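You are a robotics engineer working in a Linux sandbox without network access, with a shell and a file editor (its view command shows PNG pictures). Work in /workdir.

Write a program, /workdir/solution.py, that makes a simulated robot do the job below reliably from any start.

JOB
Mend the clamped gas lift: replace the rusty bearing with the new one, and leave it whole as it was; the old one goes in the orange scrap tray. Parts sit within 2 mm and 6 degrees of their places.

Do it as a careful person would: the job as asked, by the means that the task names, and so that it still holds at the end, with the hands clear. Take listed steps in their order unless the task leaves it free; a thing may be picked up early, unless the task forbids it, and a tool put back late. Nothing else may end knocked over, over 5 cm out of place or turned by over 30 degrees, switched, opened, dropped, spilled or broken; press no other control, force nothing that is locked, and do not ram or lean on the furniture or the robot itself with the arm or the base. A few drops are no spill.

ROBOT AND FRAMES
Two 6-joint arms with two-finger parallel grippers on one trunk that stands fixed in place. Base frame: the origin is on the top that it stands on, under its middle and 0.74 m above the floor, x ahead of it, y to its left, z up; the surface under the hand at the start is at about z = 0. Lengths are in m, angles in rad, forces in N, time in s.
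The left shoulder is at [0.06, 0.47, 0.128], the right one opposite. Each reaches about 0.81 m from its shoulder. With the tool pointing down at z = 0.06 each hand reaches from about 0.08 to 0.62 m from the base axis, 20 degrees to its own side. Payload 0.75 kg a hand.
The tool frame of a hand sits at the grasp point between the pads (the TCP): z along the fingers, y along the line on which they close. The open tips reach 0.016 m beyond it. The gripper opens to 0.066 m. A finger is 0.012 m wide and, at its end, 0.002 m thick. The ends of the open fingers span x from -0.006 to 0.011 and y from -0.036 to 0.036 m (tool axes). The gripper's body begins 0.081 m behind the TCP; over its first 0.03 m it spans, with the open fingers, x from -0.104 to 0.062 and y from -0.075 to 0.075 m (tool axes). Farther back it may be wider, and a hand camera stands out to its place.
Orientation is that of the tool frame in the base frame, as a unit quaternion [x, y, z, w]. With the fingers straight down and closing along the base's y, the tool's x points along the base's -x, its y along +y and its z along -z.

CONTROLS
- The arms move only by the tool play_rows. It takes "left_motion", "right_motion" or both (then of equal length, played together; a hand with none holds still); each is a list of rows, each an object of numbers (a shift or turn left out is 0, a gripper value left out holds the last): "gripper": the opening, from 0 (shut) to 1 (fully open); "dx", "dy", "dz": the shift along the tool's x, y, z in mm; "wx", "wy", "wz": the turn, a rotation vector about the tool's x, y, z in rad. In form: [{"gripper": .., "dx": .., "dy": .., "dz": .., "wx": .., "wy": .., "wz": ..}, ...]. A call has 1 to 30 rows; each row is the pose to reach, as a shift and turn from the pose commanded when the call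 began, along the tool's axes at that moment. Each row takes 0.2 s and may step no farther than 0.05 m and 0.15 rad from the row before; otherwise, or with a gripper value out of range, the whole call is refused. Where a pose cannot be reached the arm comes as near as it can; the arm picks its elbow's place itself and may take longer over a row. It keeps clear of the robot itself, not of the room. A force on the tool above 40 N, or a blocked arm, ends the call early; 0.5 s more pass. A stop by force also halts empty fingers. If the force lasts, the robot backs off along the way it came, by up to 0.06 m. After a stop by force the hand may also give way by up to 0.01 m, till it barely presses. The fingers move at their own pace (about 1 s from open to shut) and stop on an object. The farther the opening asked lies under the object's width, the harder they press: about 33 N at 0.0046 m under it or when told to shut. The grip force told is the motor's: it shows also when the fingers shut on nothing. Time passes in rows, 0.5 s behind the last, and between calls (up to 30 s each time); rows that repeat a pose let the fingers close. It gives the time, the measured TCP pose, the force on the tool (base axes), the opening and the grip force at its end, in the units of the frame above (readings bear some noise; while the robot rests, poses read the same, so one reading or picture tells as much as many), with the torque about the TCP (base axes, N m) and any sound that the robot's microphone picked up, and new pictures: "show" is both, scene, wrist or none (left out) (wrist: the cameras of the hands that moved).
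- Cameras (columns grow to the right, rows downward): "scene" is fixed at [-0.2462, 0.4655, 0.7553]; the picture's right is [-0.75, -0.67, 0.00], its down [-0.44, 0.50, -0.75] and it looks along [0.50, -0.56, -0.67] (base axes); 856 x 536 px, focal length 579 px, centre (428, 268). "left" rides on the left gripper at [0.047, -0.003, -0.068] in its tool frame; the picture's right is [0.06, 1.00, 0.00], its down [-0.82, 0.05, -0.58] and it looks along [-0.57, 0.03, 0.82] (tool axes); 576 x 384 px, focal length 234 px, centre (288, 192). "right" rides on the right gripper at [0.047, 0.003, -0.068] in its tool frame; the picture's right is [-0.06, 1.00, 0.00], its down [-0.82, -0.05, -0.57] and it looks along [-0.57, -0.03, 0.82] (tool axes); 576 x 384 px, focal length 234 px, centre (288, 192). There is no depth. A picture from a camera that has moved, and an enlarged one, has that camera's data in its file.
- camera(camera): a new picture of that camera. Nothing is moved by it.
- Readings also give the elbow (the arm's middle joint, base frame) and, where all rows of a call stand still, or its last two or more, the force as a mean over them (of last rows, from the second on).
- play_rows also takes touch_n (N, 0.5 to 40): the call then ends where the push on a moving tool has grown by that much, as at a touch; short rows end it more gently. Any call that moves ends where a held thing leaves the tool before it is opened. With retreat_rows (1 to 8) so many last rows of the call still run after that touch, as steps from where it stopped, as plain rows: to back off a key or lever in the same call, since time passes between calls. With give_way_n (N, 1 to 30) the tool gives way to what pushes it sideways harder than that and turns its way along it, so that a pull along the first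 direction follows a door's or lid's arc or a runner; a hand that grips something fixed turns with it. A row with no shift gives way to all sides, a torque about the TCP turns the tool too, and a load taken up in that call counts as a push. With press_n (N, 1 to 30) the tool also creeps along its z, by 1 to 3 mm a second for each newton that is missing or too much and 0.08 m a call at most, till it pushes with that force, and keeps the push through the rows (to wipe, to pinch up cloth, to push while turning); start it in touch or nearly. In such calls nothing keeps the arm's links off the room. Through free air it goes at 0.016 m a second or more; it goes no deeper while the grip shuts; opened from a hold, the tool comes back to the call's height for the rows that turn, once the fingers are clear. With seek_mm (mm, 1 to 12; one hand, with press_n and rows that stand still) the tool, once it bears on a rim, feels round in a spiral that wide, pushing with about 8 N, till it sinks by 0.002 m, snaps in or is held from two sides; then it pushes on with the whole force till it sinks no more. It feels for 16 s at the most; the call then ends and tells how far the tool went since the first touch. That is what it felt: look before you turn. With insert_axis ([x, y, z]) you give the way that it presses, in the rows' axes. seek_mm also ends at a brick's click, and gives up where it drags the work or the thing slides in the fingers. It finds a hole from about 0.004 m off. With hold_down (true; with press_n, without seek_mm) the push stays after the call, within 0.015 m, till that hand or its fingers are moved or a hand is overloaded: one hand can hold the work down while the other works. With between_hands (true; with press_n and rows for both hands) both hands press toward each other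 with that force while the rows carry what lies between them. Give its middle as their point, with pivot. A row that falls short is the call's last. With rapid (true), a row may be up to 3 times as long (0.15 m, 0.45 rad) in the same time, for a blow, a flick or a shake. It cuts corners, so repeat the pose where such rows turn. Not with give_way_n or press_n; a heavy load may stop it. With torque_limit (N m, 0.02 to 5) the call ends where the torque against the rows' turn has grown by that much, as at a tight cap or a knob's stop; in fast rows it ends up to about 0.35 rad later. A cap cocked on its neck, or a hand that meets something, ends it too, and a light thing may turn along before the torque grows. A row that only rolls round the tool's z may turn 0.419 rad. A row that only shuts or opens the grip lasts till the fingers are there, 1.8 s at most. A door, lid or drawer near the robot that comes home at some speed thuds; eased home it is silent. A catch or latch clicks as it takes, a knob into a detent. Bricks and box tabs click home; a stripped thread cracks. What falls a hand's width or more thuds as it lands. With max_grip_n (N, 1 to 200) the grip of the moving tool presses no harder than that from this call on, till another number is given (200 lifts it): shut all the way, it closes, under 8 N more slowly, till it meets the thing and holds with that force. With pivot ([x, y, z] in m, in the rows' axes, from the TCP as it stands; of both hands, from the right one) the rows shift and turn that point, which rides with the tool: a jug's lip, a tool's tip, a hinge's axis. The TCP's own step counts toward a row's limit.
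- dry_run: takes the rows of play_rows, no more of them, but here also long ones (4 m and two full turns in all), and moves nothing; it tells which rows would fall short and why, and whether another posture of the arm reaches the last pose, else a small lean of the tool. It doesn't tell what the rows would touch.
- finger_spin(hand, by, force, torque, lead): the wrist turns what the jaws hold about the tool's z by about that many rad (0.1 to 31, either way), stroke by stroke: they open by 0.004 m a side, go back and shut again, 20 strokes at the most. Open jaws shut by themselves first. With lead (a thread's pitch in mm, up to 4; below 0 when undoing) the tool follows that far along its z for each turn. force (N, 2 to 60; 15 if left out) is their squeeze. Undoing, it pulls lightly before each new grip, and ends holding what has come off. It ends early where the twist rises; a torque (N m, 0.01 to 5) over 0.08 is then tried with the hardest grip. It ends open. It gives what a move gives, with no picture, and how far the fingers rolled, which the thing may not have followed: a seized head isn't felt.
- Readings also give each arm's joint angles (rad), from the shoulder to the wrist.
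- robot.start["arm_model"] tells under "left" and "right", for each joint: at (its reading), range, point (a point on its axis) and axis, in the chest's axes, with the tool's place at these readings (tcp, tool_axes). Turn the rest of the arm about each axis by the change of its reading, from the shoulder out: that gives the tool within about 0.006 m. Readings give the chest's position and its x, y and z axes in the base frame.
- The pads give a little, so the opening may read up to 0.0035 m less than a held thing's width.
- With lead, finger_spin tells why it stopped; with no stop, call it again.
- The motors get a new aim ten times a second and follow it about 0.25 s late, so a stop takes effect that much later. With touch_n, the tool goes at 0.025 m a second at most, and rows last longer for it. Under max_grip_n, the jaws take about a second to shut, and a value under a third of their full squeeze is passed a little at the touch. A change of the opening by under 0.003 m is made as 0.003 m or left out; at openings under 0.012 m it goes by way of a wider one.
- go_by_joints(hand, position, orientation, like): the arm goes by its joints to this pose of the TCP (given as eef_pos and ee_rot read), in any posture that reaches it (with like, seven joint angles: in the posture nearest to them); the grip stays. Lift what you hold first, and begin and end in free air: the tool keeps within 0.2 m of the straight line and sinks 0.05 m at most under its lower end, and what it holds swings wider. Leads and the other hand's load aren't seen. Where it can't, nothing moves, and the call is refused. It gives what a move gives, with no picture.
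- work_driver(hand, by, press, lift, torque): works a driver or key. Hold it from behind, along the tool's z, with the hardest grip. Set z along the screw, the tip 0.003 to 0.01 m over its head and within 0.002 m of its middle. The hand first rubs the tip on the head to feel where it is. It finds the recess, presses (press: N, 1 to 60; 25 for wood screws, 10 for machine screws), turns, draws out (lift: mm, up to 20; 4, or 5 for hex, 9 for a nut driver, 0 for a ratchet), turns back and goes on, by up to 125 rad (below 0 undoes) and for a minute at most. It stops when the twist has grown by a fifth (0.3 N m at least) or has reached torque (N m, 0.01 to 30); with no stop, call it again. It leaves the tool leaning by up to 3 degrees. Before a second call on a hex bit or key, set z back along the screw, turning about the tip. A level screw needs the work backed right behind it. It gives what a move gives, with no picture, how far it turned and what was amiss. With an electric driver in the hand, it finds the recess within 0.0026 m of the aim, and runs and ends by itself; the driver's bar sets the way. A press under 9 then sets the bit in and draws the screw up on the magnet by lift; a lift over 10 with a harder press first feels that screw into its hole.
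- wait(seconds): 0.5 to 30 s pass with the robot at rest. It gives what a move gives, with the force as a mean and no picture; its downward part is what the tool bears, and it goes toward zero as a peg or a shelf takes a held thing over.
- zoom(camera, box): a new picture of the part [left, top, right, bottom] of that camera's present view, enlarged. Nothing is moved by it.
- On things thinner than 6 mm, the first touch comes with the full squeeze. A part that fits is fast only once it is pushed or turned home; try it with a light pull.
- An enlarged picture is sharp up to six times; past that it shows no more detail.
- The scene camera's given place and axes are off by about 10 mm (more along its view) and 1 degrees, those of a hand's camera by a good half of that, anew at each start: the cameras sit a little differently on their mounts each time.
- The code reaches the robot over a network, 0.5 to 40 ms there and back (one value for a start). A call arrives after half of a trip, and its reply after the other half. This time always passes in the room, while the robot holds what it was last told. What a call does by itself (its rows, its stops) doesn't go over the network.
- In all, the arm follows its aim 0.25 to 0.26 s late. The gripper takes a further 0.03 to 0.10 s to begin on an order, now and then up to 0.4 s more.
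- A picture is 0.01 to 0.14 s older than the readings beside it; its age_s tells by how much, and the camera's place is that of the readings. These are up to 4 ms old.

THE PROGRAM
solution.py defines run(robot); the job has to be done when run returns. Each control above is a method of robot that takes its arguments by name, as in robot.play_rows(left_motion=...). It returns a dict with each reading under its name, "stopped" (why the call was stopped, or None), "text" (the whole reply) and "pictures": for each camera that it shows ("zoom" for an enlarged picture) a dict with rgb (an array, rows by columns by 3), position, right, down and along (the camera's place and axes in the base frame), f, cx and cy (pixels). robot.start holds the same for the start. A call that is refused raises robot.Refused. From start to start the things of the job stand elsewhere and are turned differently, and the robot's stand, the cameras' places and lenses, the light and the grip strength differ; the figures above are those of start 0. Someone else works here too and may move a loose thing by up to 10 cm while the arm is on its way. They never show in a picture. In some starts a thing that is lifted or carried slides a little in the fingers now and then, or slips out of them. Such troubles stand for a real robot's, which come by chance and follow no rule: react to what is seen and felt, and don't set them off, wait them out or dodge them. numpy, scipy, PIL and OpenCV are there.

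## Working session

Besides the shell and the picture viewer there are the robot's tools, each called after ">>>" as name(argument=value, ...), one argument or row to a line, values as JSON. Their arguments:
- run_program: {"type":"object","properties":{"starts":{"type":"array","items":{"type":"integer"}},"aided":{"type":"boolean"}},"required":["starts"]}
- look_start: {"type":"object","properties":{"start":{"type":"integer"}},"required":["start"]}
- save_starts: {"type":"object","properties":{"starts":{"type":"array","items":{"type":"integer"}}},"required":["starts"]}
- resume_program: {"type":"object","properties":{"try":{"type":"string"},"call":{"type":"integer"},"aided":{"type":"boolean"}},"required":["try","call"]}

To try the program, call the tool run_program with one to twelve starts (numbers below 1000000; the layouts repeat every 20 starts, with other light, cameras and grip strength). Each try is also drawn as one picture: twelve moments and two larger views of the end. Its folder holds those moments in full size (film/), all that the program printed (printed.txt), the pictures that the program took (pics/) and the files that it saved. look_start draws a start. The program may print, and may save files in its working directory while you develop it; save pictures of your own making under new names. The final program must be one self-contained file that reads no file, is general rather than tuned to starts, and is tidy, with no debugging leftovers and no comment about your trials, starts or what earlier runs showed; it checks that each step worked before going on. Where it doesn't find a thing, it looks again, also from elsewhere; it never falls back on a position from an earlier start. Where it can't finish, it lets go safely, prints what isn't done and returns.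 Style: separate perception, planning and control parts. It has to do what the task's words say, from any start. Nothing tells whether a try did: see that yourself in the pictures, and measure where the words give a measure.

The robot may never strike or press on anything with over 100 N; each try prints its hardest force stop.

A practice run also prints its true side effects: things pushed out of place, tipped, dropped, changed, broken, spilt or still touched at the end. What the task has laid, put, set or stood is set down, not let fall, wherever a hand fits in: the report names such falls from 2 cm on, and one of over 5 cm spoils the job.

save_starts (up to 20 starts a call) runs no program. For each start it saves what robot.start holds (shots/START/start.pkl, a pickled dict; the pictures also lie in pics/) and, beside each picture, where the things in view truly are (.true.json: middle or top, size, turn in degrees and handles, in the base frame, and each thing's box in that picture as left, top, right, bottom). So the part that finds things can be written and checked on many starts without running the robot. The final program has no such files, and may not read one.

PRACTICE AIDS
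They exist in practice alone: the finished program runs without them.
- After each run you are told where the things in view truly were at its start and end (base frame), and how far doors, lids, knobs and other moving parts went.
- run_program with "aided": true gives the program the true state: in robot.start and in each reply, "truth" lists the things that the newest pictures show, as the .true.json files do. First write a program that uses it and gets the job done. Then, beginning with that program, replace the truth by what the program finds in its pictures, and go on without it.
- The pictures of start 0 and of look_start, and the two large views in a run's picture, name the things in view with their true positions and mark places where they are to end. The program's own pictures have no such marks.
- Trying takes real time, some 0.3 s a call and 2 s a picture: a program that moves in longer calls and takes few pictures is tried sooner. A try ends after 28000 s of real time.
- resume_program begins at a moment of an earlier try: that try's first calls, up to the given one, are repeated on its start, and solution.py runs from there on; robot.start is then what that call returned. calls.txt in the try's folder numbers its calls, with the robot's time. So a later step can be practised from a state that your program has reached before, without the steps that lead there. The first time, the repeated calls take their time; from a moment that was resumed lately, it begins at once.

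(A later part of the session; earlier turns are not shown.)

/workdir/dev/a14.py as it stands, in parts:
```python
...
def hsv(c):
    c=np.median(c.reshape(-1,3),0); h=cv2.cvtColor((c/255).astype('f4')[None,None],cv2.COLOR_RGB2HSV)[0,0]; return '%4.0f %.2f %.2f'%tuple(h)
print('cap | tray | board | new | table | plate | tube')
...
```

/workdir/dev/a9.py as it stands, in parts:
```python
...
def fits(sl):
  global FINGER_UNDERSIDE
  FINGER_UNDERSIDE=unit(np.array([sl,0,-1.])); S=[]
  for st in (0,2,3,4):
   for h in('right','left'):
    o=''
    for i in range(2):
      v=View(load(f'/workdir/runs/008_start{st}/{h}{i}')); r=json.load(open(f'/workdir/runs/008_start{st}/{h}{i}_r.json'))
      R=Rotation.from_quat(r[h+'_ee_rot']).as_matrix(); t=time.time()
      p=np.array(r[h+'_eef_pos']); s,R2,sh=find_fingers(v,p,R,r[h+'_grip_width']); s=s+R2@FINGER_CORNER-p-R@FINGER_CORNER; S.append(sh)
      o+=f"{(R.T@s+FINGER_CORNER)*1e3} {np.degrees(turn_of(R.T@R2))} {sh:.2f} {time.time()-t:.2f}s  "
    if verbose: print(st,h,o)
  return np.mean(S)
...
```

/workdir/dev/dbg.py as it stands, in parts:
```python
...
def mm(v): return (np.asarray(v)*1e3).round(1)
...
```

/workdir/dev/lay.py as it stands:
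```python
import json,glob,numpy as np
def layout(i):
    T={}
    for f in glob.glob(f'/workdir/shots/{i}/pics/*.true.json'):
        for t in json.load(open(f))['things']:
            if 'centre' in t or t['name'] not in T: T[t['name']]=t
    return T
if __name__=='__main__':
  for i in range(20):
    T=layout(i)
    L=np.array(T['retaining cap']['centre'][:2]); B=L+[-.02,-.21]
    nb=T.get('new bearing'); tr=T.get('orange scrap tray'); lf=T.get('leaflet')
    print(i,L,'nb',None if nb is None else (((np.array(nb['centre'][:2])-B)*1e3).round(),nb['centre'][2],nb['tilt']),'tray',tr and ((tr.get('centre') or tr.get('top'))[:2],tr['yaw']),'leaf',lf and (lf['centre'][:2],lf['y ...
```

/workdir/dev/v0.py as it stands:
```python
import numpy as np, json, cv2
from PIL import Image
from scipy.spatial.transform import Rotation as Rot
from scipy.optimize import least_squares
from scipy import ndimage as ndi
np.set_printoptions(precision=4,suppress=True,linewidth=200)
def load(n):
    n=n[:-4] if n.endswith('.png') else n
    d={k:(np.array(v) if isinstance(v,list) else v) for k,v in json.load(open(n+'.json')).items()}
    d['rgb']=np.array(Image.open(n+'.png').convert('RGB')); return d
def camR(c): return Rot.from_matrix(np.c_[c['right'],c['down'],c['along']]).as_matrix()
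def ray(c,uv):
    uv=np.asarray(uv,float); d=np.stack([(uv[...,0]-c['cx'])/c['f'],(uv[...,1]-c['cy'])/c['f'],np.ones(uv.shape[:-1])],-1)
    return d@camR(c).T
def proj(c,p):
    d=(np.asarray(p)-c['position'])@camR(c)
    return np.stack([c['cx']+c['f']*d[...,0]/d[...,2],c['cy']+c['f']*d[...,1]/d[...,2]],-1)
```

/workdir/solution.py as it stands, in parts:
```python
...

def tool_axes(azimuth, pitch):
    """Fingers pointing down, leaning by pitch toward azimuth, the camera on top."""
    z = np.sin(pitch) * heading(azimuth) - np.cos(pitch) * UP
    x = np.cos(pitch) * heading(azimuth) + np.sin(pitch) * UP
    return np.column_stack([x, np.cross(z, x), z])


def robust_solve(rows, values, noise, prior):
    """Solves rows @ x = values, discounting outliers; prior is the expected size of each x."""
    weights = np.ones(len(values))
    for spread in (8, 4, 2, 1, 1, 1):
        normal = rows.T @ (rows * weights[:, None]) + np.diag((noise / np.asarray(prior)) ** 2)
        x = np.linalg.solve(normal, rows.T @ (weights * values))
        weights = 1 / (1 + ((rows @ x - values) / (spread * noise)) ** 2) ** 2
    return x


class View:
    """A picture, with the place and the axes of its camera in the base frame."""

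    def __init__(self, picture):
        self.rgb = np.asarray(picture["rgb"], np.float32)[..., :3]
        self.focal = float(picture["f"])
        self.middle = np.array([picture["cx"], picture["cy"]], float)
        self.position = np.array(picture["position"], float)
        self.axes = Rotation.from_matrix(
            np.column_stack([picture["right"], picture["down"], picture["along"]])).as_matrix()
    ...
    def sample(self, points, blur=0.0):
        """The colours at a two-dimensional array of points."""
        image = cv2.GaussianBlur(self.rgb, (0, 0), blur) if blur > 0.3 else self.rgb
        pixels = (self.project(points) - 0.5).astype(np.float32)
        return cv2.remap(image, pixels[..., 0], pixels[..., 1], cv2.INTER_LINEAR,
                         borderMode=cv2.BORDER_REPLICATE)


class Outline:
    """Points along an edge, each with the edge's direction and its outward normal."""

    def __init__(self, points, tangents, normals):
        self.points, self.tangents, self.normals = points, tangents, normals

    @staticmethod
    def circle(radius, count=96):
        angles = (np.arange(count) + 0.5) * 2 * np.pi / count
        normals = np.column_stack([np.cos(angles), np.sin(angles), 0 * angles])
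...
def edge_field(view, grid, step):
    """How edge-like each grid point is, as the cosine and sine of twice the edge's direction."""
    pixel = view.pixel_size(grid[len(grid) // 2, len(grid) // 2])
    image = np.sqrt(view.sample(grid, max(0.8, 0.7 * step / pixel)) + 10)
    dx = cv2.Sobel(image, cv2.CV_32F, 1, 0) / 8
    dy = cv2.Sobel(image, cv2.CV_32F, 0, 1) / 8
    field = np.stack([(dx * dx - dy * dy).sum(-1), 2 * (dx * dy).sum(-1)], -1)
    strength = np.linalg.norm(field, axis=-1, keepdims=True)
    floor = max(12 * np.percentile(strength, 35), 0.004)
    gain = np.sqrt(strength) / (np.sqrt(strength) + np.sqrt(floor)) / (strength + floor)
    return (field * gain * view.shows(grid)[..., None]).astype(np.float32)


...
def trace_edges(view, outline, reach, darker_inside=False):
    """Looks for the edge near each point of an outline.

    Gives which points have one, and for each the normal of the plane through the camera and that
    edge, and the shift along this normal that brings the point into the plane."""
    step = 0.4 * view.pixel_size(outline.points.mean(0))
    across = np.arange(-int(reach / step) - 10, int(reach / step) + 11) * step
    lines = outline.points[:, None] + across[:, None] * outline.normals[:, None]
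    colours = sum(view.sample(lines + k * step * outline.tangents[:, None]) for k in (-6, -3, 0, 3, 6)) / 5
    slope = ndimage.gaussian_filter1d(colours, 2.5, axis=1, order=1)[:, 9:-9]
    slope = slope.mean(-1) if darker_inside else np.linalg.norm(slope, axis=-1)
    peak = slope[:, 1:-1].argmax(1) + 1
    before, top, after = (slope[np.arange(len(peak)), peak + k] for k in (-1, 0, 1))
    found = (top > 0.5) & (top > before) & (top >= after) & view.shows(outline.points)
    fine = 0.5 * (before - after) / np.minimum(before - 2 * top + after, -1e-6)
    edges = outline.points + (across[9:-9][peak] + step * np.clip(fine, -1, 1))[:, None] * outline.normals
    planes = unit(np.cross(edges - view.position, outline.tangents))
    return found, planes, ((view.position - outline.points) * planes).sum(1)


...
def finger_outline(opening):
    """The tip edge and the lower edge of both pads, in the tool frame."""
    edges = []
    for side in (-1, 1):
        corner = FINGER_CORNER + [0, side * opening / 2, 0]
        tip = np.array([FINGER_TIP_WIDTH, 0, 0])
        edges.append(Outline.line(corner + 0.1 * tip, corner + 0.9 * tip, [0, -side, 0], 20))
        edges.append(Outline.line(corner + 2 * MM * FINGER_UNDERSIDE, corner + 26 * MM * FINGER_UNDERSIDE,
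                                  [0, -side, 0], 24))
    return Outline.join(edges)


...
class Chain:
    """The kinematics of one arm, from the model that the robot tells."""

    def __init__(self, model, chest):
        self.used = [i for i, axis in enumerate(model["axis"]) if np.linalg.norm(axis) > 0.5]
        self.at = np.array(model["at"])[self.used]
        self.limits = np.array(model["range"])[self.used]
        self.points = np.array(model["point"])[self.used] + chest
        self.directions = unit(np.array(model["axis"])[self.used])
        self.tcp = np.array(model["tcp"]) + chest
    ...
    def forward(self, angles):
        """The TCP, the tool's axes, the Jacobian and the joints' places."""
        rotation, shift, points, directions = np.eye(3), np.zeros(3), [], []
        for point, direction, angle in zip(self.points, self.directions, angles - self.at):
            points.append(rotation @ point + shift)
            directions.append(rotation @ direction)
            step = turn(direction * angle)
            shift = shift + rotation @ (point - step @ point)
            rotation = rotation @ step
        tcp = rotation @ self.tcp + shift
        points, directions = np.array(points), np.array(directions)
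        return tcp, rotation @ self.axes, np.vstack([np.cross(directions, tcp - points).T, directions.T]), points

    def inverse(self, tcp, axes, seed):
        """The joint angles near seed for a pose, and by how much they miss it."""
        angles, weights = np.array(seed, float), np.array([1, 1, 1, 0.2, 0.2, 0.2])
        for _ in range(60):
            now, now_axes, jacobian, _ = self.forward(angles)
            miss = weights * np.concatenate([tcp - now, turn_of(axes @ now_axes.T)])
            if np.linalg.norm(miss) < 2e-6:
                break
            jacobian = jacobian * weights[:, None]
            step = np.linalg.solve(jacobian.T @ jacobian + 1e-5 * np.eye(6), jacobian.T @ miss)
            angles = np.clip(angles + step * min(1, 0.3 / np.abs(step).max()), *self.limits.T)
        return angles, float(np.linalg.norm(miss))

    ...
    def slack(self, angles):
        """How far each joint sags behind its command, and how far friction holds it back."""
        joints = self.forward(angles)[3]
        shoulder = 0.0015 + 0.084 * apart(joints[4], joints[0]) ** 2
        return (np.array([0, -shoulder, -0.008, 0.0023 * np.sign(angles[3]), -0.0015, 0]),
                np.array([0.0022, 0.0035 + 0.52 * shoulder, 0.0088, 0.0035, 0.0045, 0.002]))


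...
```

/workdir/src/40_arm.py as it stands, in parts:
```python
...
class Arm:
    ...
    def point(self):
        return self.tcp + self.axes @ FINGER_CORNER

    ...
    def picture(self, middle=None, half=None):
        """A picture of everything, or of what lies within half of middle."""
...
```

```bash
cd /workdir; mkdir -p old; cp -r src old/src_v1
cat > src/10_base.py <<'E'
"""Mends a clamped gas lift: takes it apart, swaps the rusty bearing for the new one and builds it up again.

The file has five parts: the things of the job, perception, planning, control, and the job's steps.
Both hands work leaning by 30 degrees, so that their cameras look straight down past the pads.
"""
from collections import namedtuple

import cv2
import numpy as np
from scipy import ndimage
from scipy.spatial.transform import Rotation

MM = 1e-3
UP = np.array([0.0, 0.0, 1.0])


def turn(vector):
    """The rotation matrix of a rotation vector."""
    return cv2.Rodrigues(np.asarray(vector, float))[0]


def turn_of(matrix):
    """The rotation vector of a rotation matrix."""
    return Rotation.from_matrix(matrix).as_rotvec()


def unit(vectors):
    return vectors / np.linalg.norm(vectors, axis=-1, keepdims=True)


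def wrap(angle):
    return (angle + np.pi) % (2 * np.pi) - np.pi


def at_height(point, z):
    return np.array([point[0], point[1], z])


def heading(azimuth):
    return np.array([np.cos(azimuth), np.sin(azimuth), 0.0])


def apart(a, b):
    """The level distance between points."""
    return np.linalg.norm((np.asarray(a) - b)[..., :2], axis=-1)


class Mishap(Exception):
    """A step went wrong, and may be tried again."""


class Failure(Exception):
    """The job can't go on."""


# ---------------------------------------------------------------------------------------------------------
# The things of the job
# ---------------------------------------------------------------------------------------------------------

class Part:
    """A round part of the lift; its measures are given in mm.

    rims: its outer edges as seen from above, each as radius and depth under its top.
    hole: the radius of the hole in its top.
    height, mouth: how far its top lies over its foot, and over where the rod enters it.
    seat: how far its top lies over the rod's tip in the whole lift.
    hold: how far under its top the pads take it.
    sag: how far its weight pulls a hand down."""

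    def __init__(self, name, paint, rims, hole, height, mouth, seat, hold, sag=0):
        self.name, self.paint = name, paint
        self.rims = np.array(rims) * MM
        self.edges = np.array(rims + [(hole, 0)] if hole else rims) * MM
        self.radius = self.rims[:, 0].max()
        self.height, self.mouth, self.seat, self.hold, self.sag = np.array([height, mouth, seat, hold, sag]) * MM


CAP = Part("retaining cap", "red", [(8.05, 0), (9.6, 1.6)], 0, 16, 16, 8, 11)
BRASS = Part("brass washer", "brass", [(11.92, 0)], 4.75, 4, 4, -9, 4)
TUBE = Part("outer tube", "black", [(22.6, 0), (23.5, 0.8)], 4.74, 121, 3, -13, 22, sag=7)
RING = Part("cushion ring", "orange", [(12.5, 0)], 5.2, 8, 8, -16, 5.5)
STEEL = Part("thrust washer", "steel", [(14.15, 0), (14.5, 0.35)], 4.7, 3, 3, -24, 4.5)
RUSTY = Part("rusty bearing", "rust", [(13, 0)], 5, 6, 5, -28, 4)
NEW = Part("new bearing", "green", [(13, 0)], 5, 6, 5, -28, 4)

ROD_RIMS = np.array([(2.8, 0), (4, 1.2)]) * MM
ROD_HEIGHT = 0.207
PLATE_SIZE, PLATE_HEIGHT = (0.12, 0.08), 8 * MM
BOARD_SIZE, BOARD_HEIGHT = (0.17, 0.09), 6 * MM
PEGS = np.array([(x, y, 0) for x in (-0.05, 0, 0.05) for y in (-0.025, 0.025)])
TRAY_SIZE, TRAY_HEIGHT, TRAY_FLOOR = (0.13, 0.10), 28 * MM, 4 * MM
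LEAFLET_HEIGHT = 0.27

TABLE_COLOUR = np.array([0.59, 0.65, 0.72])
PAINTS = {  # the ranges of hue, saturation and value, in a light that gives the table its colour
    "red": ((-15, 10), (0.5, 1), (0.2, 9)),
    "orange": ((11, 38), (0.62, 1), (0.25, 9)),
    "rust": ((8, 32), (0.35, 1), (0.1, 0.85)),
    "brass": ((28, 62), (0.3, 1), (0.1, 9)),
    "wood": ((24, 50), (0.28, 0.66), (0.25, 9)),
    "green": ((85, 170), (0.18, 1), (0.15, 9)),
    "steel": ((-60, 300), (0, 0.3), (0.1, 9)),
    "black": ((-60, 300), (0, 1), (0, 0.33)),
    "paper": ((-30, 90), (0, 0.25), (0.55, 9)),
    "table": ((185, 235), (0.07, 0.45), (0.42, 9)),
}


E
cat > src/20_see.py <<'E'
# ---------------------------------------------------------------------------------------------------------
# Perception
# ---------------------------------------------------------------------------------------------------------

WORK_MIDDLE, WORK_REACH = np.array([0.3, 0.0, 0.0]), 0.45

Sighting = namedtuple("Sighting", "place axes share")


class View:
    """A picture, with the place and the axes of its camera in the base frame."""

    def __init__(self, picture, gains=None):
        self.rgb = np.asarray(picture["rgb"], np.float32)[..., :3]
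        self.focal = float(picture["f"])
        self.middle = np.array([picture["cx"], picture["cy"]], float)
        self.position = np.array(picture["position"], float)
        self.axes = Rotation.from_matrix(
            np.column_stack([picture["right"], picture["down"], picture["along"]])).as_matrix()
        self.gains = self.balance() if gains is None else gains

    def project(self, points):
        local = (np.asarray(points) - self.position) @ self.axes
        return self.middle + self.focal * local[..., :2] / np.maximum(local[..., 2:], 1e-4)

    def on_level(self, points, z):
        """Where the lines of sight to some points meet the height z."""
        rays = points - self.position
        return self.position + rays * (z - self.position[2]) / rays[..., 2:]

    def shows(self, points, margin=2):
        pixels = self.project(points)
        size = np.array(self.rgb.shape[1::-1])
        return np.all((pixels > margin) & (pixels < size - margin), axis=-1)

    def pixel_size(self, point):
        return float((np.asarray(point) - self.position) @ self.axes[:, 2]) / self.focal

    def sample(self, points, blur=0.0):
        """The colours at a two-dimensional array of points."""
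        image = cv2.GaussianBlur(self.rgb, (0, 0), blur) if blur > 0.3 else self.rgb
        pixels = (self.project(points) - 0.5).astype(np.float32)
        return cv2.remap(image, pixels[..., 0], pixels[..., 1], cv2.INTER_LINEAR,
                         borderMode=cv2.BORDER_REPLICATE)

    def balance(self):
        """The gains that give the table, the bluest of the bright surfaces, its own colour."""
        colours = self.rgb[::4, ::4].reshape(-1, 3) + 1
        bright = colours[colours[:, 2] > 0.6 * np.percentile(colours[:, 2], 90)]
        blue = bright[:, 1:].mean(1) / bright[:, 0]
        table = bright[blue > np.percentile(blue, 97) - 0.07]
        return (TABLE_COLOUR / np.median(table, axis=0)).astype(np.float32)

    def painted(self, points, paint):
        """Which of a two-dimensional array of points show a paint."""
        tones = cv2.cvtColor(self.sample(points, 0.7) * self.gains, cv2.COLOR_RGB2HSV)
        tones[..., 0] = (tones[..., 0] + 60) % 360 - 60
        low, high = np.array(PAINTS[paint]).T
        return np.all((tones >= low) & (tones <= high), axis=-1) & self.shows(points)


class Outline:
    """Points along an edge, each with the edge's direction and its outward normal."""

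    def __init__(self, points, tangents, normals):
        self.points, self.tangents, self.normals = points, tangents, normals

    @staticmethod
    def circle(radius, count=96):
        angles = (np.arange(count) + 0.5) * 2 * np.pi / count
        normals = np.column_stack([np.cos(angles), np.sin(angles), 0 * angles])
        return Outline(radius * normals, np.cross(UP, normals), normals)

    @staticmethod
    def circles(rims):
        return Outline.join([Outline.circle(radius).placed(-below * UP) for radius, below in rims])

    @staticmethod
    def line(start, end, normal, count):
        points = np.linspace(start, end, count)
        return Outline(points, np.tile(unit(points[-1] - points[0]), (count, 1)),
                       np.tile(np.asarray(normal, float), (count, 1)))

    @staticmethod
    def rectangle(size, corner=4 * MM):
        sides = []
        for across, along in ((0, 1), (1, 0)):
            reach = np.eye(3)[along] * (size[along] / 2 - corner)
            for normal in (np.eye(3)[across], -np.eye(3)[across]):
                middle = normal * size[across] / 2
                sides.append(Outline.line(middle - reach, middle + reach, normal, int(size[along] / (3 * MM))))
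        return Outline.join(sides)

    @staticmethod
    def join(outlines):
        return Outline(*(np.concatenate([getattr(o, name) for o in outlines])
                         for name in ("points", "tangents", "normals")))

    def placed(self, position, axes=np.eye(3)):
        return Outline(position + self.points @ axes.T, self.tangents @ axes.T, self.normals @ axes.T)


def level_grid(middle, half, step):
    offsets = np.arange(-int(half / step), int(half / step) + 1) * step
    x, y = np.meshgrid(offsets, offsets)
    return middle + np.stack([x, y, 0 * x], -1)


def edge_field(view, grid, step):
    """How edge-like each grid point is, as the cosine and sine of twice the edge's direction."""
    pixel = view.pixel_size(grid[len(grid) // 2, len(grid) // 2])
    image = np.sqrt(view.sample(grid, max(0.8, 0.7 * step / pixel)) + 10)
    dx = cv2.Sobel(image, cv2.CV_32F, 1, 0) / 8
    dy = cv2.Sobel(image, cv2.CV_32F, 0, 1) / 8
    field = np.stack([(dx * dx - dy * dy).sum(-1), 2 * (dx * dy).sum(-1)], -1)
    strength = np.linalg.norm(field, axis=-1, keepdims=True)
    floor = max(12 * np.percentile(strength, 35), 0.004)
    gain = np.sqrt(strength) / (np.sqrt(strength) + np.sqrt(floor)) / (strength + floor)
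    return (field * gain * view.shows(grid)[..., None]).astype(np.float32)


def edge_scores(field, points, normals, step):
    """How well the edges of a field agree with a level outline, for its middle at each grid point."""
    half = int(np.abs(points[:, :2]).max() / step) + 1
    kernel = np.zeros((2 * half + 1, 2 * half + 1, 2), np.float32)
    columns, rows = np.round(points[:, :2] / step).astype(int).T + half
    nx, ny = normals[:, :2].T
    np.add.at(kernel, (rows, columns), np.column_stack([nx * nx - ny * ny, 2 * nx * ny]) / len(nx))
    return np.pad(cv2.matchTemplate(field, kernel, cv2.TM_CCORR), half)


def match_outline(view, outline, guess, search, depth, turns, step):
    """The place near guess, and the one of some turns, at which an outline agrees best with the edges."""
    size = np.linalg.norm(outline.points[:, :2], axis=1).max()
    count = int(size * depth / (view.position[2] - guess[2]) / step + 0.7)
    grid = level_grid(guess, size + search + (count + 3) * step, step)
    field, near = edge_field(view, grid, step), apart(grid, guess) <= search + step
    best = (-1.0, guess, turns[0])
    for axes in turns:
        placed = outline.placed(guess, axes)
        points = view.on_level(placed.points, guess[2]) - guess
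        for scale in 1 + step / size * np.arange(-count, count + 1):
            scores = edge_scores(field, scale * points, placed.normals, step) * near
            if scores.max() > best[0]:
                seen = grid[np.unravel_index(scores.argmax(), scores.shape)]
                best = (scores.max(), view.position + (seen - view.position) / scale, axes)
    return best[1:]


def trace_edges(view, outline, reach, darker_inside):
    """Looks for the edge near each point of an outline.

    Gives which points have one, and for each the normal of the plane through the camera and that
    edge, and the shift along this normal that brings the point into the plane."""
    step = 0.4 * view.pixel_size(outline.points.mean(0))
    across = np.arange(-int(reach / step) - 10, int(reach / step) + 11) * step
    lines = outline.points[:, None] + across[:, None] * outline.normals[:, None]
    colours = sum(view.sample(lines + k * step * outline.tangents[:, None]) for k in (-6, -3, 0, 3, 6)) / 5
    slope = ndimage.gaussian_filter1d(colours, 2.5, axis=1, order=1)[:, 9:-9]
    slope = slope.mean(-1) if darker_inside else np.linalg.norm(slope, axis=-1)
    peak = slope[:, 1:-1].argmax(1) + 1
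    before, top, after = (slope[np.arange(len(peak)), peak + k] for k in (-1, 0, 1))
    found = (top > 0.5) & (top > before) & (top >= after) & view.shows(outline.points)
    fine = 0.5 * (before - after) / np.minimum(before - 2 * top + after, -1e-6)
    edges = outline.points + (across[9:-9][peak] + step * np.clip(fine, -1, 1))[:, None] * outline.normals
    planes = unit(np.cross(edges - view.position, outline.tangents))
    return found, planes, ((view.position - outline.points) * planes).sum(1)


def robust_solve(rows, values, noise, prior):
    """Solves rows @ x = values, discounting outliers; prior is the expected size of each x."""
    weights = np.ones(len(values))
    for spread in (8, 4, 2, 1, 1, 1):
        normal = rows.T @ (rows * weights[:, None]) + np.diag((noise / np.asarray(prior)) ** 2)
        x = np.linalg.solve(normal, rows.T @ (weights * values))
        weights = 1 / (1 + ((rows @ x - values) / (spread * noise)) ** 2) ** 2
    return x


def fit_outline(view, outline, place, axes, reaches, shift, tilt, darker_inside=False):
    """Moves an outline onto its edges, by about shift and tilt at most; tells the share of it that lies on one."""
    start, start_axes = place, axes
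    prior = np.concatenate([np.broadcast_to(shift, 3), np.broadcast_to(tilt, 3)])
    noise = 0.7 * view.pixel_size(outline.placed(place, axes).points.mean(0))
    change = np.zeros(6)
    for reach in reaches:
        placed = outline.placed(place, axes)
        found, planes, gaps = trace_edges(view, placed, reach, darker_inside)
        rows = np.hstack([planes, np.cross(placed.points - place, planes)])
        change = robust_solve(rows[found], (gaps + rows @ change)[found], noise, prior)
        place, axes = start + change[:3], turn(change[3:]) @ start_axes
    found, _, gaps = trace_edges(view, outline.placed(place, axes), reaches[-1], darker_inside)
    return Sighting(place, axes, float(np.mean(found & (np.abs(gaps) < 1.5 * noise))))


UPRIGHT = [np.eye(3)]
LEANING = UPRIGHT + [turn(np.radians(tilt) * heading(azimuth)) for tilt in (15, 24, 32, 40)
                     for azimuth in np.radians(np.arange(0, 360, 20))]


def find_round(view, guess, rims, search, depth, turns=UPRIGHT):
    """The top of a round thing with these rims, within search of guess and within depth of its height."""
    outline = Outline.circles(rims)
    step = max(1.3 * view.pixel_size(guess), 0.12 * MM)
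    top, axes = match_outline(view, outline, guess, search, depth, turns, step)
    return fit_outline(view, outline, top, axes, (2 * step, 1.5 * step, 1.5 * step), (MM, MM, 0.3 * depth),
                       1e-6 if turns is UPRIGHT else 0.1)


def find_rectangle(view, guess, size, search, yaws):
    """The middle and the axes of a nearly level rectangle near guess."""
    outline = Outline.rectangle(size)
    middle, axes = match_outline(view, outline, guess, search, 8 * MM, [turn(yaw * UP) for yaw in yaws], 1.5 * MM)
    return fit_outline(view, outline, middle, axes, (5 * MM, 3 * MM, 2 * MM, 1.5 * MM, 1.2 * MM), 0.01, 0.05)


def find_patch(view, paint, near, within, area):
    """The patch of a paint, at the height of near, that comes closest to an area; None if none is like it.

    Its axes follow its longer side, and its share tells how close it comes."""
    step = np.sqrt(area) / 30
    grid = level_grid(near, within, step)
    mask = cv2.morphologyEx(view.painted(grid, paint).astype(np.uint8), cv2.MORPH_OPEN, np.ones((3, 3)))
    mask = cv2.morphologyEx(mask, cv2.MORPH_CLOSE, np.ones((5, 5)))
    patches = []
    for contour in cv2.findContours(mask, cv2.RETR_EXTERNAL, cv2.CHAIN_APPROX_NONE)[0]:
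        ratio = max(cv2.contourArea(cv2.convexHull(contour)), 1) * step ** 2 / area
        middle, (length, width), yaw = cv2.minAreaRect(contour)
        patches.append(Sighting(grid[0, 0] + step * np.append(middle, 0),
                                turn(np.radians(yaw + 90 * (width > length)) * UP), min(ratio, 1 / ratio)))
    return max((patch for patch in patches if patch.share > 0.45), key=lambda patch: patch.share, default=None)


def find_board(view, near=WORK_MIDDLE, within=WORK_REACH):
    return find_patch(view, "wood", at_height(near, BOARD_HEIGHT), within, np.prod(BOARD_SIZE))


def find_tray(view, near=WORK_MIDDLE, within=WORK_REACH):
    return find_patch(view, "orange", at_height(near, 0.8 * TRAY_HEIGHT), within, np.prod(TRAY_SIZE))


def find_lift(view):
    """The tip of the whole lift's rod, from the red cap on the black tube; None if the view doesn't show them."""
    grid = level_grid(WORK_MIDDLE + ROD_HEIGHT * UP, WORK_REACH, 3 * MM)
    across = 0.7 * TUBE.radius * unit(np.cross(grid - view.position + 1e-6, UP))
    tube = np.mean([view.painted(grid - below * UP + side * across, TUBE.paint)
                    for below in (0.03, 0.06, 0.09, 0.12) for side in (-1, 1)], axis=0)
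    scores = ndimage.uniform_filter(view.painted(grid, CAP.paint) * tube, 6)
    best = np.unravel_index(scores.argmax(), scores.shape)
    return Sighting(grid[best], np.eye(3), scores[best]) if scores[best] > 0.35 else None


def paint_share(view, part, sighting):
    """How much of a part's top has the part's paint."""
    radii = np.linspace(0.5, 0.92, 5) * part.rims[0, 0]
    points = np.array([Outline.circle(radius, 24).placed(sighting.place, sighting.axes).points for radius in radii])
    return view.painted(points, part.paint).mean()


def spot_part(view, part, near, within, count):
    """The likeliest places of a part's top in a wide view, the best first."""
    step = max(view.pixel_size(near), MM)
    grid = level_grid(near, within, step)
    rim = Outline.circle(part.radius)
    edges = edge_scores(edge_field(view, grid, step), rim.points, rim.normals, step)
    paint = ndimage.uniform_filter(view.painted(grid, part.paint).astype(float), int(1.6 * part.radius / step))
    scores = (edges + 0.1) * (paint + 0.05) * (paint > 0.15)
    peaks = (scores == ndimage.maximum_filter(scores, int(2 * part.radius / step))) & (scores > 0.1)
    return grid[peaks][np.argsort(-scores[peaks])][:count]


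def map_table(views, middle, half, step):
    """A grid over the table, which of its points are bare table, and which are hidden by the leaflet."""
    grid = level_grid(at_height(middle, 0), half, step)
    bare = np.any([view.painted(grid, "table") for view in views], axis=0)
    paper = np.any([view.painted(grid, "paper") for view in views], axis=0) & ~bare
    return grid, ndimage.median_filter(bare, 3), ndimage.binary_opening(paper, np.ones((4, 4)))


FINGER_CORNER = np.array([-5 * MM, 0.0, 16 * MM])
FINGER_TIP_WIDTH = 10 * MM
FINGER_UNDERSIDE = unit(np.array([-0.165, 0.0, -1.0]))


def finger_outline(opening):
    """The tip edge and the lower edge of both pads, in the tool frame."""
    edges = []
    for side in (-1, 1):
        corner = FINGER_CORNER + [0, side * opening / 2, 0]
        tip = np.array([FINGER_TIP_WIDTH, 0, 0])
        edges.append(Outline.line(corner + 0.1 * tip, corner + 0.9 * tip, [0, -side, 0], 20))
        edges.append(Outline.line(corner + 2 * MM * FINGER_UNDERSIDE, corner + 26 * MM * FINGER_UNDERSIDE,
                                  [0, -side, 0], 24))
    return Outline.join(edges)


def find_fingers(view, tcp, axes, opening):
    """The tool's place and axes as the picture shows them."""
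    fingers = finger_outline(opening)
    outline = fingers.placed(tcp, axes)
    steps = np.arange(-20, 21, 1.6) * MM
    shifts = np.stack(np.meshgrid(steps, steps, steps), -1).reshape(-1, 3) @ view.axes.T
    points, normals = outline.points[::3], outline.normals[::3]
    inside, outside = (view.sample(shifts[:, None] + points + k * 1.2 * MM * normals, 2).mean(-1) for k in (-1, 1))
    contrast = np.clip((outside - inside) / (outside + inside + 1), 0, 0.4).mean(1)
    return fit_outline(view, fingers, tcp + shifts[contrast.argmax()], axes,
                       (2.5 * MM, 1.5 * MM, MM, 0.6 * MM), 0.02, 0.003, darker_inside=True)


E
cd dev; cat > off.py <<'E'
import glob,time,sys
for f in sorted(glob.glob('/workdir/src/[1-3]*.py')): exec(open(f).read())
from v0 import load
from PIL import Image
np.set_printoptions(precision=2,suppress=True,linewidth=200)
def V(pat):
    f=sorted(glob.glob('/workdir/runs/'+pat+'*.png'))[0]; d=load(f); v=View(d,np.float32(d['gains']) if 'gains' in d else None); v.point=d.get('point'); v.name=f; return v
def rings(v,guess,r0,r1,search=3e-3):
    out=[]; step=.12e-3; grid=level_grid(guess,r1+search+1e-3,step); field=edge_field(v,grid,step); near=apart(grid,guess)<search
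    for r in np.arange(r0,r1,step):
        o=Outline.circle(r,160); s=edge_scores(field,o.points,o.normals,step)*near; out.append((r,grid[np.unravel_index(s.argmax(),s.shape)],s.max()))
    for k in range(1,len(out)-1):
        if out[k][2]>max(out[k-1][2],out[k+1][2],.45):
            r,seen,sc=out[k]; p,_,sh=fit_outline(v,Outline.circle(r),seen,np.eye(3),(.25e-3,.2e-3),(1e-3,1e-3,3e-3),1e-6); d=v.position[2]-p[2]
            print('   r/d %.5f r@z %.2f'%(r/d,1e3*r/d*(v.position[2]-guess[2])),(v.position+(p-v.position)*(v.position[2]-guess[2])/d)*1e3,'%.2f %.2f'%(sc,sh))
E
cat > a15.py <<'E'
from off import *
import pickle
from lay import layout
for i in range(20):
    s=pickle.load(open(f'/workdir/shots/{i}/start.pkl','rb')); v=View(s['pictures']['scene']); T=layout(i)
    L=np.array(T['retaining cap']['centre']); tr=T.get('orange scrap tray'); tr=tr and np.array(tr.get('centre') or tr.get('top'))
    t=time.time(); l=find_lift(v); b=find_board(v); y=find_tray(v)
    f=lambda s,p:'none' if s is None else '%s %.2f'%(((s.place-p)[:2]*1e3).round(),s.share)
    print(i,v.gains*255,'lift',f(l,L),'board',f(b,L+[-.02,-.21,0]),'tray',f(y,tr if tr is not None else 0),round(time.time()-t,2))
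E
python3 a15.py
```

```text
0 [1.08 1.03 0.98] lift [-10.  13.] 0.83 board [-8. 14.] 0.87 tray [-6.  6.] 0.98 0.13
1 [1.09 1.05 1.03] lift [  0. -23.] 0.88 board [ -7. -30.] 0.96 tray [ -4. -23.] 0.97 0.12
2 [0.96 0.99 1.04] lift [17.  5.] 0.90 board [ 8. 25.] 0.69 tray [19.  9.] 0.85 0.12
3 [1.   1.04 1.07] lift [-6.  0.] 0.91 board [-15.  -9.] 0.87 tray [-13.  -1.] 0.91 0.12
4 [0.93 0.93 0.92] lift [-6.  8.] 0.85 board [-5.  8.] 0.89 tray [-4.  4.] 1.00 0.11
5 [1.15 1.12 1.13] lift [ -9. -13.] 0.91 board [-23. -12.] 0.96 tray [-17.  -5.] 0.93 0.13
6 [0.91 0.88 0.87] lift [18. 24.] 0.88 board [ 8. 47.] 0.50 tray [18. 30.] 0.81 0.11
7 [0.86 0.88 0.89] lift [-10.  -5.] 0.88 board [-6. -7.] 0.93 tray [-16. -11.] 0.91 0.11
8 [0.92 0.92 0.9 ] lift [-10.   4.] 0.86 board [-15.   5.] 0.65 tray [-14.  -8.] 0.98 0.11
9 [0.99 1.03 1.11] lift [44. 31.] 0.90 board [ 8. 13.] 0.90 tray [7. 3.] 0.71 0.09
10 [0.98 0.97 0.99] lift [-27.   0.] 0.86 board [-19.   4.] 0.87 tray [-30.  -6.] 0.93 0.11
11 [0.81 0.85 0.87] lift [ -3. -20.] 0.82 board none tray [  1. -27.] 1.00 0.11
12 [0.94 0.96 0.99] lift [15. 27.] 0.88 board [14. 22.] 0.96 tray [ 6. 24.] 0.95 0.11
13 [0.94 0.94 0.97] lift [-6.  6.] 0.84 board [-13.  16.] 0.79 tray [-8.  1.] 0.98 0.12
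14 [1.   0.96 0.91] lift [-11. -15.] 0.85 board none tray [-23. -25.] 0.71 0.1
15 [0.85 0.87 0.9 ] lift [18.  4.] 0.87 board [14.  3.] 0.96 tray [15.  6.] 0.97 0.12
16 [0.93 0.98 1.04] lift [-15.  -1.] 0.83 board [-19.   2.] 0.78 tray [-15.  -4.] 0.97 0.11
17 [1.01 1.08 1.11] lift [  0. -12.] 0.89 board [ -3. -13.] 0.93 tray [ -1. -11.] 0.98 0.1
18 [1.11 1.14 1.18] lift [ 12. -21.] 0.89 board [  8. -25.] 0.95 tray [  9. -27.] 0.96 0.12
19 [0.86 0.82 0.8 ] lift [ -9. -12.] 0.71 board [-11. -17.] 0.93 tray [-11. -13.] 0.92 0.1
```

```bash
cd /workdir
cat > src/30_plan.py <<'E'
# ---------------------------------------------------------------------------------------------------------
# Planning
# ---------------------------------------------------------------------------------------------------------

PITCH = np.radians(30)
LEAST_SWING = np.radians(20)  # between hand and arm, seen from above: the wrist's roll ends short of none
CRUISE = 0.25                 # the height at which hands and loads pass over the lift
TUCK = 0.3                    # the distance from the shoulder at which a hand swings round it
FULL_OPENING = 66 * MM


def tool_axes(azimuth):
    """Fingers pointing down and leaning toward azimuth, the camera on top."""
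    z = np.sin(PITCH) * heading(azimuth) - np.cos(PITCH) * UP
    x = np.cos(PITCH) * heading(azimuth) + np.sin(PITCH) * UP
    return np.column_stack([x, np.cross(z, x), z])


def ahead(axes):
    """The level direction in which the fingers lean."""
    return unit(np.cross(UP, axes[:, 1]))


class Chain:
    """The kinematics of one arm, from the model that the robot tells."""

    def __init__(self, model, chest):
        self.used = [i for i, axis in enumerate(model["axis"]) if np.linalg.norm(axis) > 0.5]
        self.at = np.array(model["at"])[self.used]
        self.limits = np.array(model["range"])[self.used]
        self.points = np.array(model["point"])[self.used] + chest
        self.directions = unit(np.array(model["axis"])[self.used])
        self.tcp = np.array(model["tcp"]) + chest
        self.axes = Rotation.from_matrix(np.array(model["tool_axes"]).T).as_matrix()
        self.shoulder = self.points[0]
        self.inward = -np.sign(self.shoulder[1])

    def forward(self, angles):
        """The TCP, the tool's axes, the Jacobian and the joints' places."""
        rotation, shift, points, directions = np.eye(3), np.zeros(3), [], []
        for point, direction, angle in zip(self.points, self.directions, angles - self.at):
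            points.append(rotation @ point + shift)
            directions.append(rotation @ direction)
            step = turn(direction * angle)
            shift = shift + rotation @ (point - step @ point)
            rotation = rotation @ step
        tcp = rotation @ self.tcp + shift
        points, directions = np.array(points), np.array(directions)
        return tcp, rotation @ self.axes, np.vstack([np.cross(directions, tcp - points).T, directions.T]), points

    def inverse(self, tcp, axes, seed):
        """The joint angles near seed for a pose, and by how much they miss it."""
        angles, weights = np.array(seed, float), np.array([1, 1, 1, 0.2, 0.2, 0.2])
        for _ in range(60):
            now, now_axes, jacobian, _ = self.forward(angles)
            miss = weights * np.concatenate([tcp - now, turn_of(axes @ now_axes.T)])
            if np.linalg.norm(miss) < 2e-6:
                break
            jacobian = jacobian * weights[:, None]
            step = np.linalg.solve(jacobian.T @ jacobian + 1e-5 * np.eye(6), jacobian.T @ miss)
            angles = np.clip(angles + step * min(1, 0.3 / np.abs(step).max()), *self.limits.T)
        return angles, float(np.linalg.norm(miss))

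    def azimuth(self, point):
        return float(np.arctan2(point[1] - self.shoulder[1], point[0] - self.shoulder[0]))

    def swing(self, point, axes):
        """The angle from the arm to the hand, seen from above."""
        return wrap(self.azimuth(self.shoulder + ahead(axes)) - self.azimuth(point))

    def stance(self, point):
        """The usual axes of the tool at a point."""
        return tool_axes(self.azimuth(point) + self.inward * LEAST_SWING)

    def polar(self, point, axes):
        return np.array([apart(point, self.shoulder), self.azimuth(point), point[2], self.swing(point, axes)])

    def pose(self, distance, azimuth, z, swing):
        return at_height(self.shoulder + distance * heading(azimuth), z), tool_axes(azimuth + swing)

    def posture(self, tcp, axes):
        """The joint angles for a pose with the elbow up and the wrist bent down, and by how much they miss it."""
        swing = self.inward * self.swing(tcp, axes)
        seed = [self.inward * self.azimuth(tcp), 0.2, 1.2, 0.2 * np.sign(swing), 1.1, wrap(np.pi - swing)]
        return self.inverse(tcp, axes, seed)

    def reaches(self, point, axes):
        """Whether a pose lies well within the joints' ranges and away from the stretched wrist."""
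        angles, miss = self.posture(point - axes @ FINGER_CORNER, axes)
        return miss < 1e-4 and np.abs(self.limits.T - angles).min() > 0.04 and angles[4] > 0.2

    def slack(self, angles):
        """How far each joint sags behind its command, and how far friction holds it back."""
        joints = self.forward(angles)[3]
        shoulder = 0.0015 + 0.084 * apart(joints[4], joints[0]) ** 2
        return (np.array([0, -shoulder, -0.008, 0.0023 * np.sign(angles[3]), -0.0015, 0]),
                np.array([0.0022, 0.0035 + 0.52 * shoulder, 0.0088, 0.0035, 0.0045, 0.002]))

    def route(self, start, goal):
        """Poses from one polar pose to another: up first, and round the shoulder with the arm drawn in."""
        corners = [start, np.array([start[0], start[1], goal[2], start[3]])]
        if abs(goal[1] - start[1]) > 0.3:
            corners += [np.array([TUCK, end[1], goal[2], end[3]]) for end in (start, goal)]
        corners.append(goal)
        poses = []
        for a, b in zip(corners, corners[1:]):
            change = b - a
            length = np.linalg.norm(change[:3] * [1, max(a[0], b[0]), 1])
            count = int(max(length / 0.03, abs(change[1] + change[3]) / 0.12)) + 1
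            poses += [self.pose(*(a + change * k / count)) for k in range(1, count + 1)]
        return poses


class Lean:
    """How far a tool truly leans from its reading in any posture, as follows from the postures that were measured.

    The lean is taken to come from an offset in each joint and in the tool's mount, and a little from elsewhere."""

    def __init__(self, chain):
        self.chain, self.measured, self.weights = chain, [], []

    def sources(self, angles):
        _, axes, jacobian, _ = self.chain.forward(angles)
        return angles, np.hstack([jacobian[3:5], 0.5 * axes[:2]])

    @staticmethod
    def likeness(a, b):
        return a[1] @ b[1].T + 0.1 * np.exp(-2 * np.sum((a[0] - b[0]) ** 2)) * np.eye(2)

    def learn(self, angles, skew):
        self.measured = [(sources, lean) for sources, lean in self.measured
                         if np.linalg.norm(sources[0] - angles) > 0.3]
        self.measured.append((self.sources(angles), turn_of(skew)[:2]))
        sources, leans = zip(*self.measured)
        gram = np.block([[self.likeness(a, b) for b in sources] for a in sources])
        self.weights = np.linalg.solve(gram + 0.002 * np.eye(len(gram)), np.concatenate(leans)).reshape(-1, 2)

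    def skew(self, angles):
        """The rotation from the tool's axes as read to its true ones."""
        here, lean = self.sources(angles), np.zeros(3)
        for (sources, _), weight in zip(self.measured, self.weights):
            lean[:2] += self.likeness(here, sources) @ weight
        return turn(lean)


def hand_points(opening):
    """Points on the fingers, the gripper's body and the camera in the tool frame, and the room that each needs."""
    fingers = [FINGER_CORNER + [x, side * (opening / 2 + y), -back]
               for back in np.array([0, 6, 12, 20, 32, 50]) * MM for side in (-1, 1)
               for x in np.linspace(-0.165 * back, FINGER_TIP_WIDTH + 0.3 * back, 3)
               for y in (0, 2 * MM + 0.3 * back)]
    body = [(x, y, -0.081) for x in np.linspace(-0.104, 0.062, 7) for y in np.linspace(-0.075, 0.075, 7)]
    camera = [(x, y, -0.06) for x in (0.04, 0.08) for y in (-0.025, 0, 0.025)]
    return np.array(fingers + body + camera), np.repeat([5 * MM, 20 * MM], [len(fingers), len(body + camera)])


def crowding(point, axes, opening, obstacles):
    """How much the obstacles (x, y, radius, top) take of the room round a hand: none at 0, all at 1."""
    points, room = hand_points(opening)
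    points = point + (points - FINGER_CORNER) @ axes.T
    gaps = np.maximum(apart(points[:, None], obstacles[:, :3]) - obstacles[:, 2], points[:, 2:] - obstacles[:, 3])
    return max(0.0, 1 - (gaps.min(1) / room).min())


def rank_stances(chain, point, opening, obstacles, normal=UP):
    """The axes with which a hand can work at a point, the best first.

    The pads of the best ones close along the level line of a face with the given normal."""
    stances = []
    for swing in np.arange(LEAST_SWING, 3.0, np.radians(5)):
        for side in (1, -1):
            axes = tool_axes(chain.azimuth(point) + side * chain.inward * swing)
            crowd = crowding(point, axes, opening, obstacles)
            if crowd < 1.3 and chain.reaches(point, axes):
                stances.append((crowd + 0.15 * swing + 0.1 * (side < 0) + 2 * abs(normal @ axes[:, 1]), axes))
    return [axes for _, axes in sorted(stances, key=lambda stance: stance[0])]


def plan_berths(chain, grid, bare, parts):
    """Spots of bare table for parts, out beside the arm; the tube stands farthest, so that no hand passes it."""
    room = ndimage.distance_transform_edt(np.pad(bare, 1))[1:-1, 1:-1] * apart(grid[0, 0], grid[0, 1])
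    berths = {}
    for part in parts:
        distance, margin, spacing = (0.49, 0.07, 0.11) if part is TUBE else (0.35, 0.035, 0.055)
        costs = apart(grid, chain.shoulder + distance * heading(0)) + (room < margin)
        costs += apart(grid, chain.shoulder) < TUCK + 0.01
        best = np.unravel_index(costs.argmin(), costs.shape)
        if costs[best] >= 1:
            raise Failure(f"there is no bare spot for the {part.name}")
        berths[part] = grid[best]
        room[apart(grid, grid[best]) < spacing] = 0
    return berths


E
cat > src/40_arm.py <<'E'
# ---------------------------------------------------------------------------------------------------------
# Control
# ---------------------------------------------------------------------------------------------------------

class Arm:
    """One arm. Its poses are those of the point between the lowest corners of the two pads."""

    def __init__(self, robot, side):
        self.robot, self.side = robot, side
        self.chain = Chain(robot.start["arm_model"][side], np.array(robot.start["chest position"]))
        self.lean = Lean(self.chain)
        self.bias = np.zeros(3)
        self.load, self.width, self.gains = None, 0.0, None
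        self.take(robot.start)
        self.commanded = self.tcp, self.read_axes
        view = View(robot.start["pictures"][side])
        self.told_mount = self.read_axes.T @ (view.position - self.tcp), self.read_axes.T @ view.axes
        self.mount = self.told_mount

    def take(self, reply):
        self.tcp = np.array(reply[self.side + "_eef_pos"])
        self.read_axes = Rotation.from_quat(reply[self.side + "_ee_rot"]).as_matrix()
        self.angles = np.array(reply[self.side + "_joint angles"])[self.chain.used]
        self.opening = reply[self.side + "_grip_width"]

    @property
    def axes(self):
        return self.lean.skew(self.angles) @ self.read_axes

    @property
    def point(self):
        return self.tcp + self.axes @ FINGER_CORNER

    def look(self, middle=None, half=None):
        """A view from the hand, of everything or of what lies within half of middle, with the camera's true pose."""
        if middle is None:
            view = View(self.robot.camera(camera=self.side)["pictures"][self.side], self.gains)
        else:
            reply = self.robot.zoom(camera=self.side, box=self.box(middle, half))
            view = View(reply["pictures"]["zoom"], self.gains)
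        self.read_axes = view.axes @ self.told_mount[1].T
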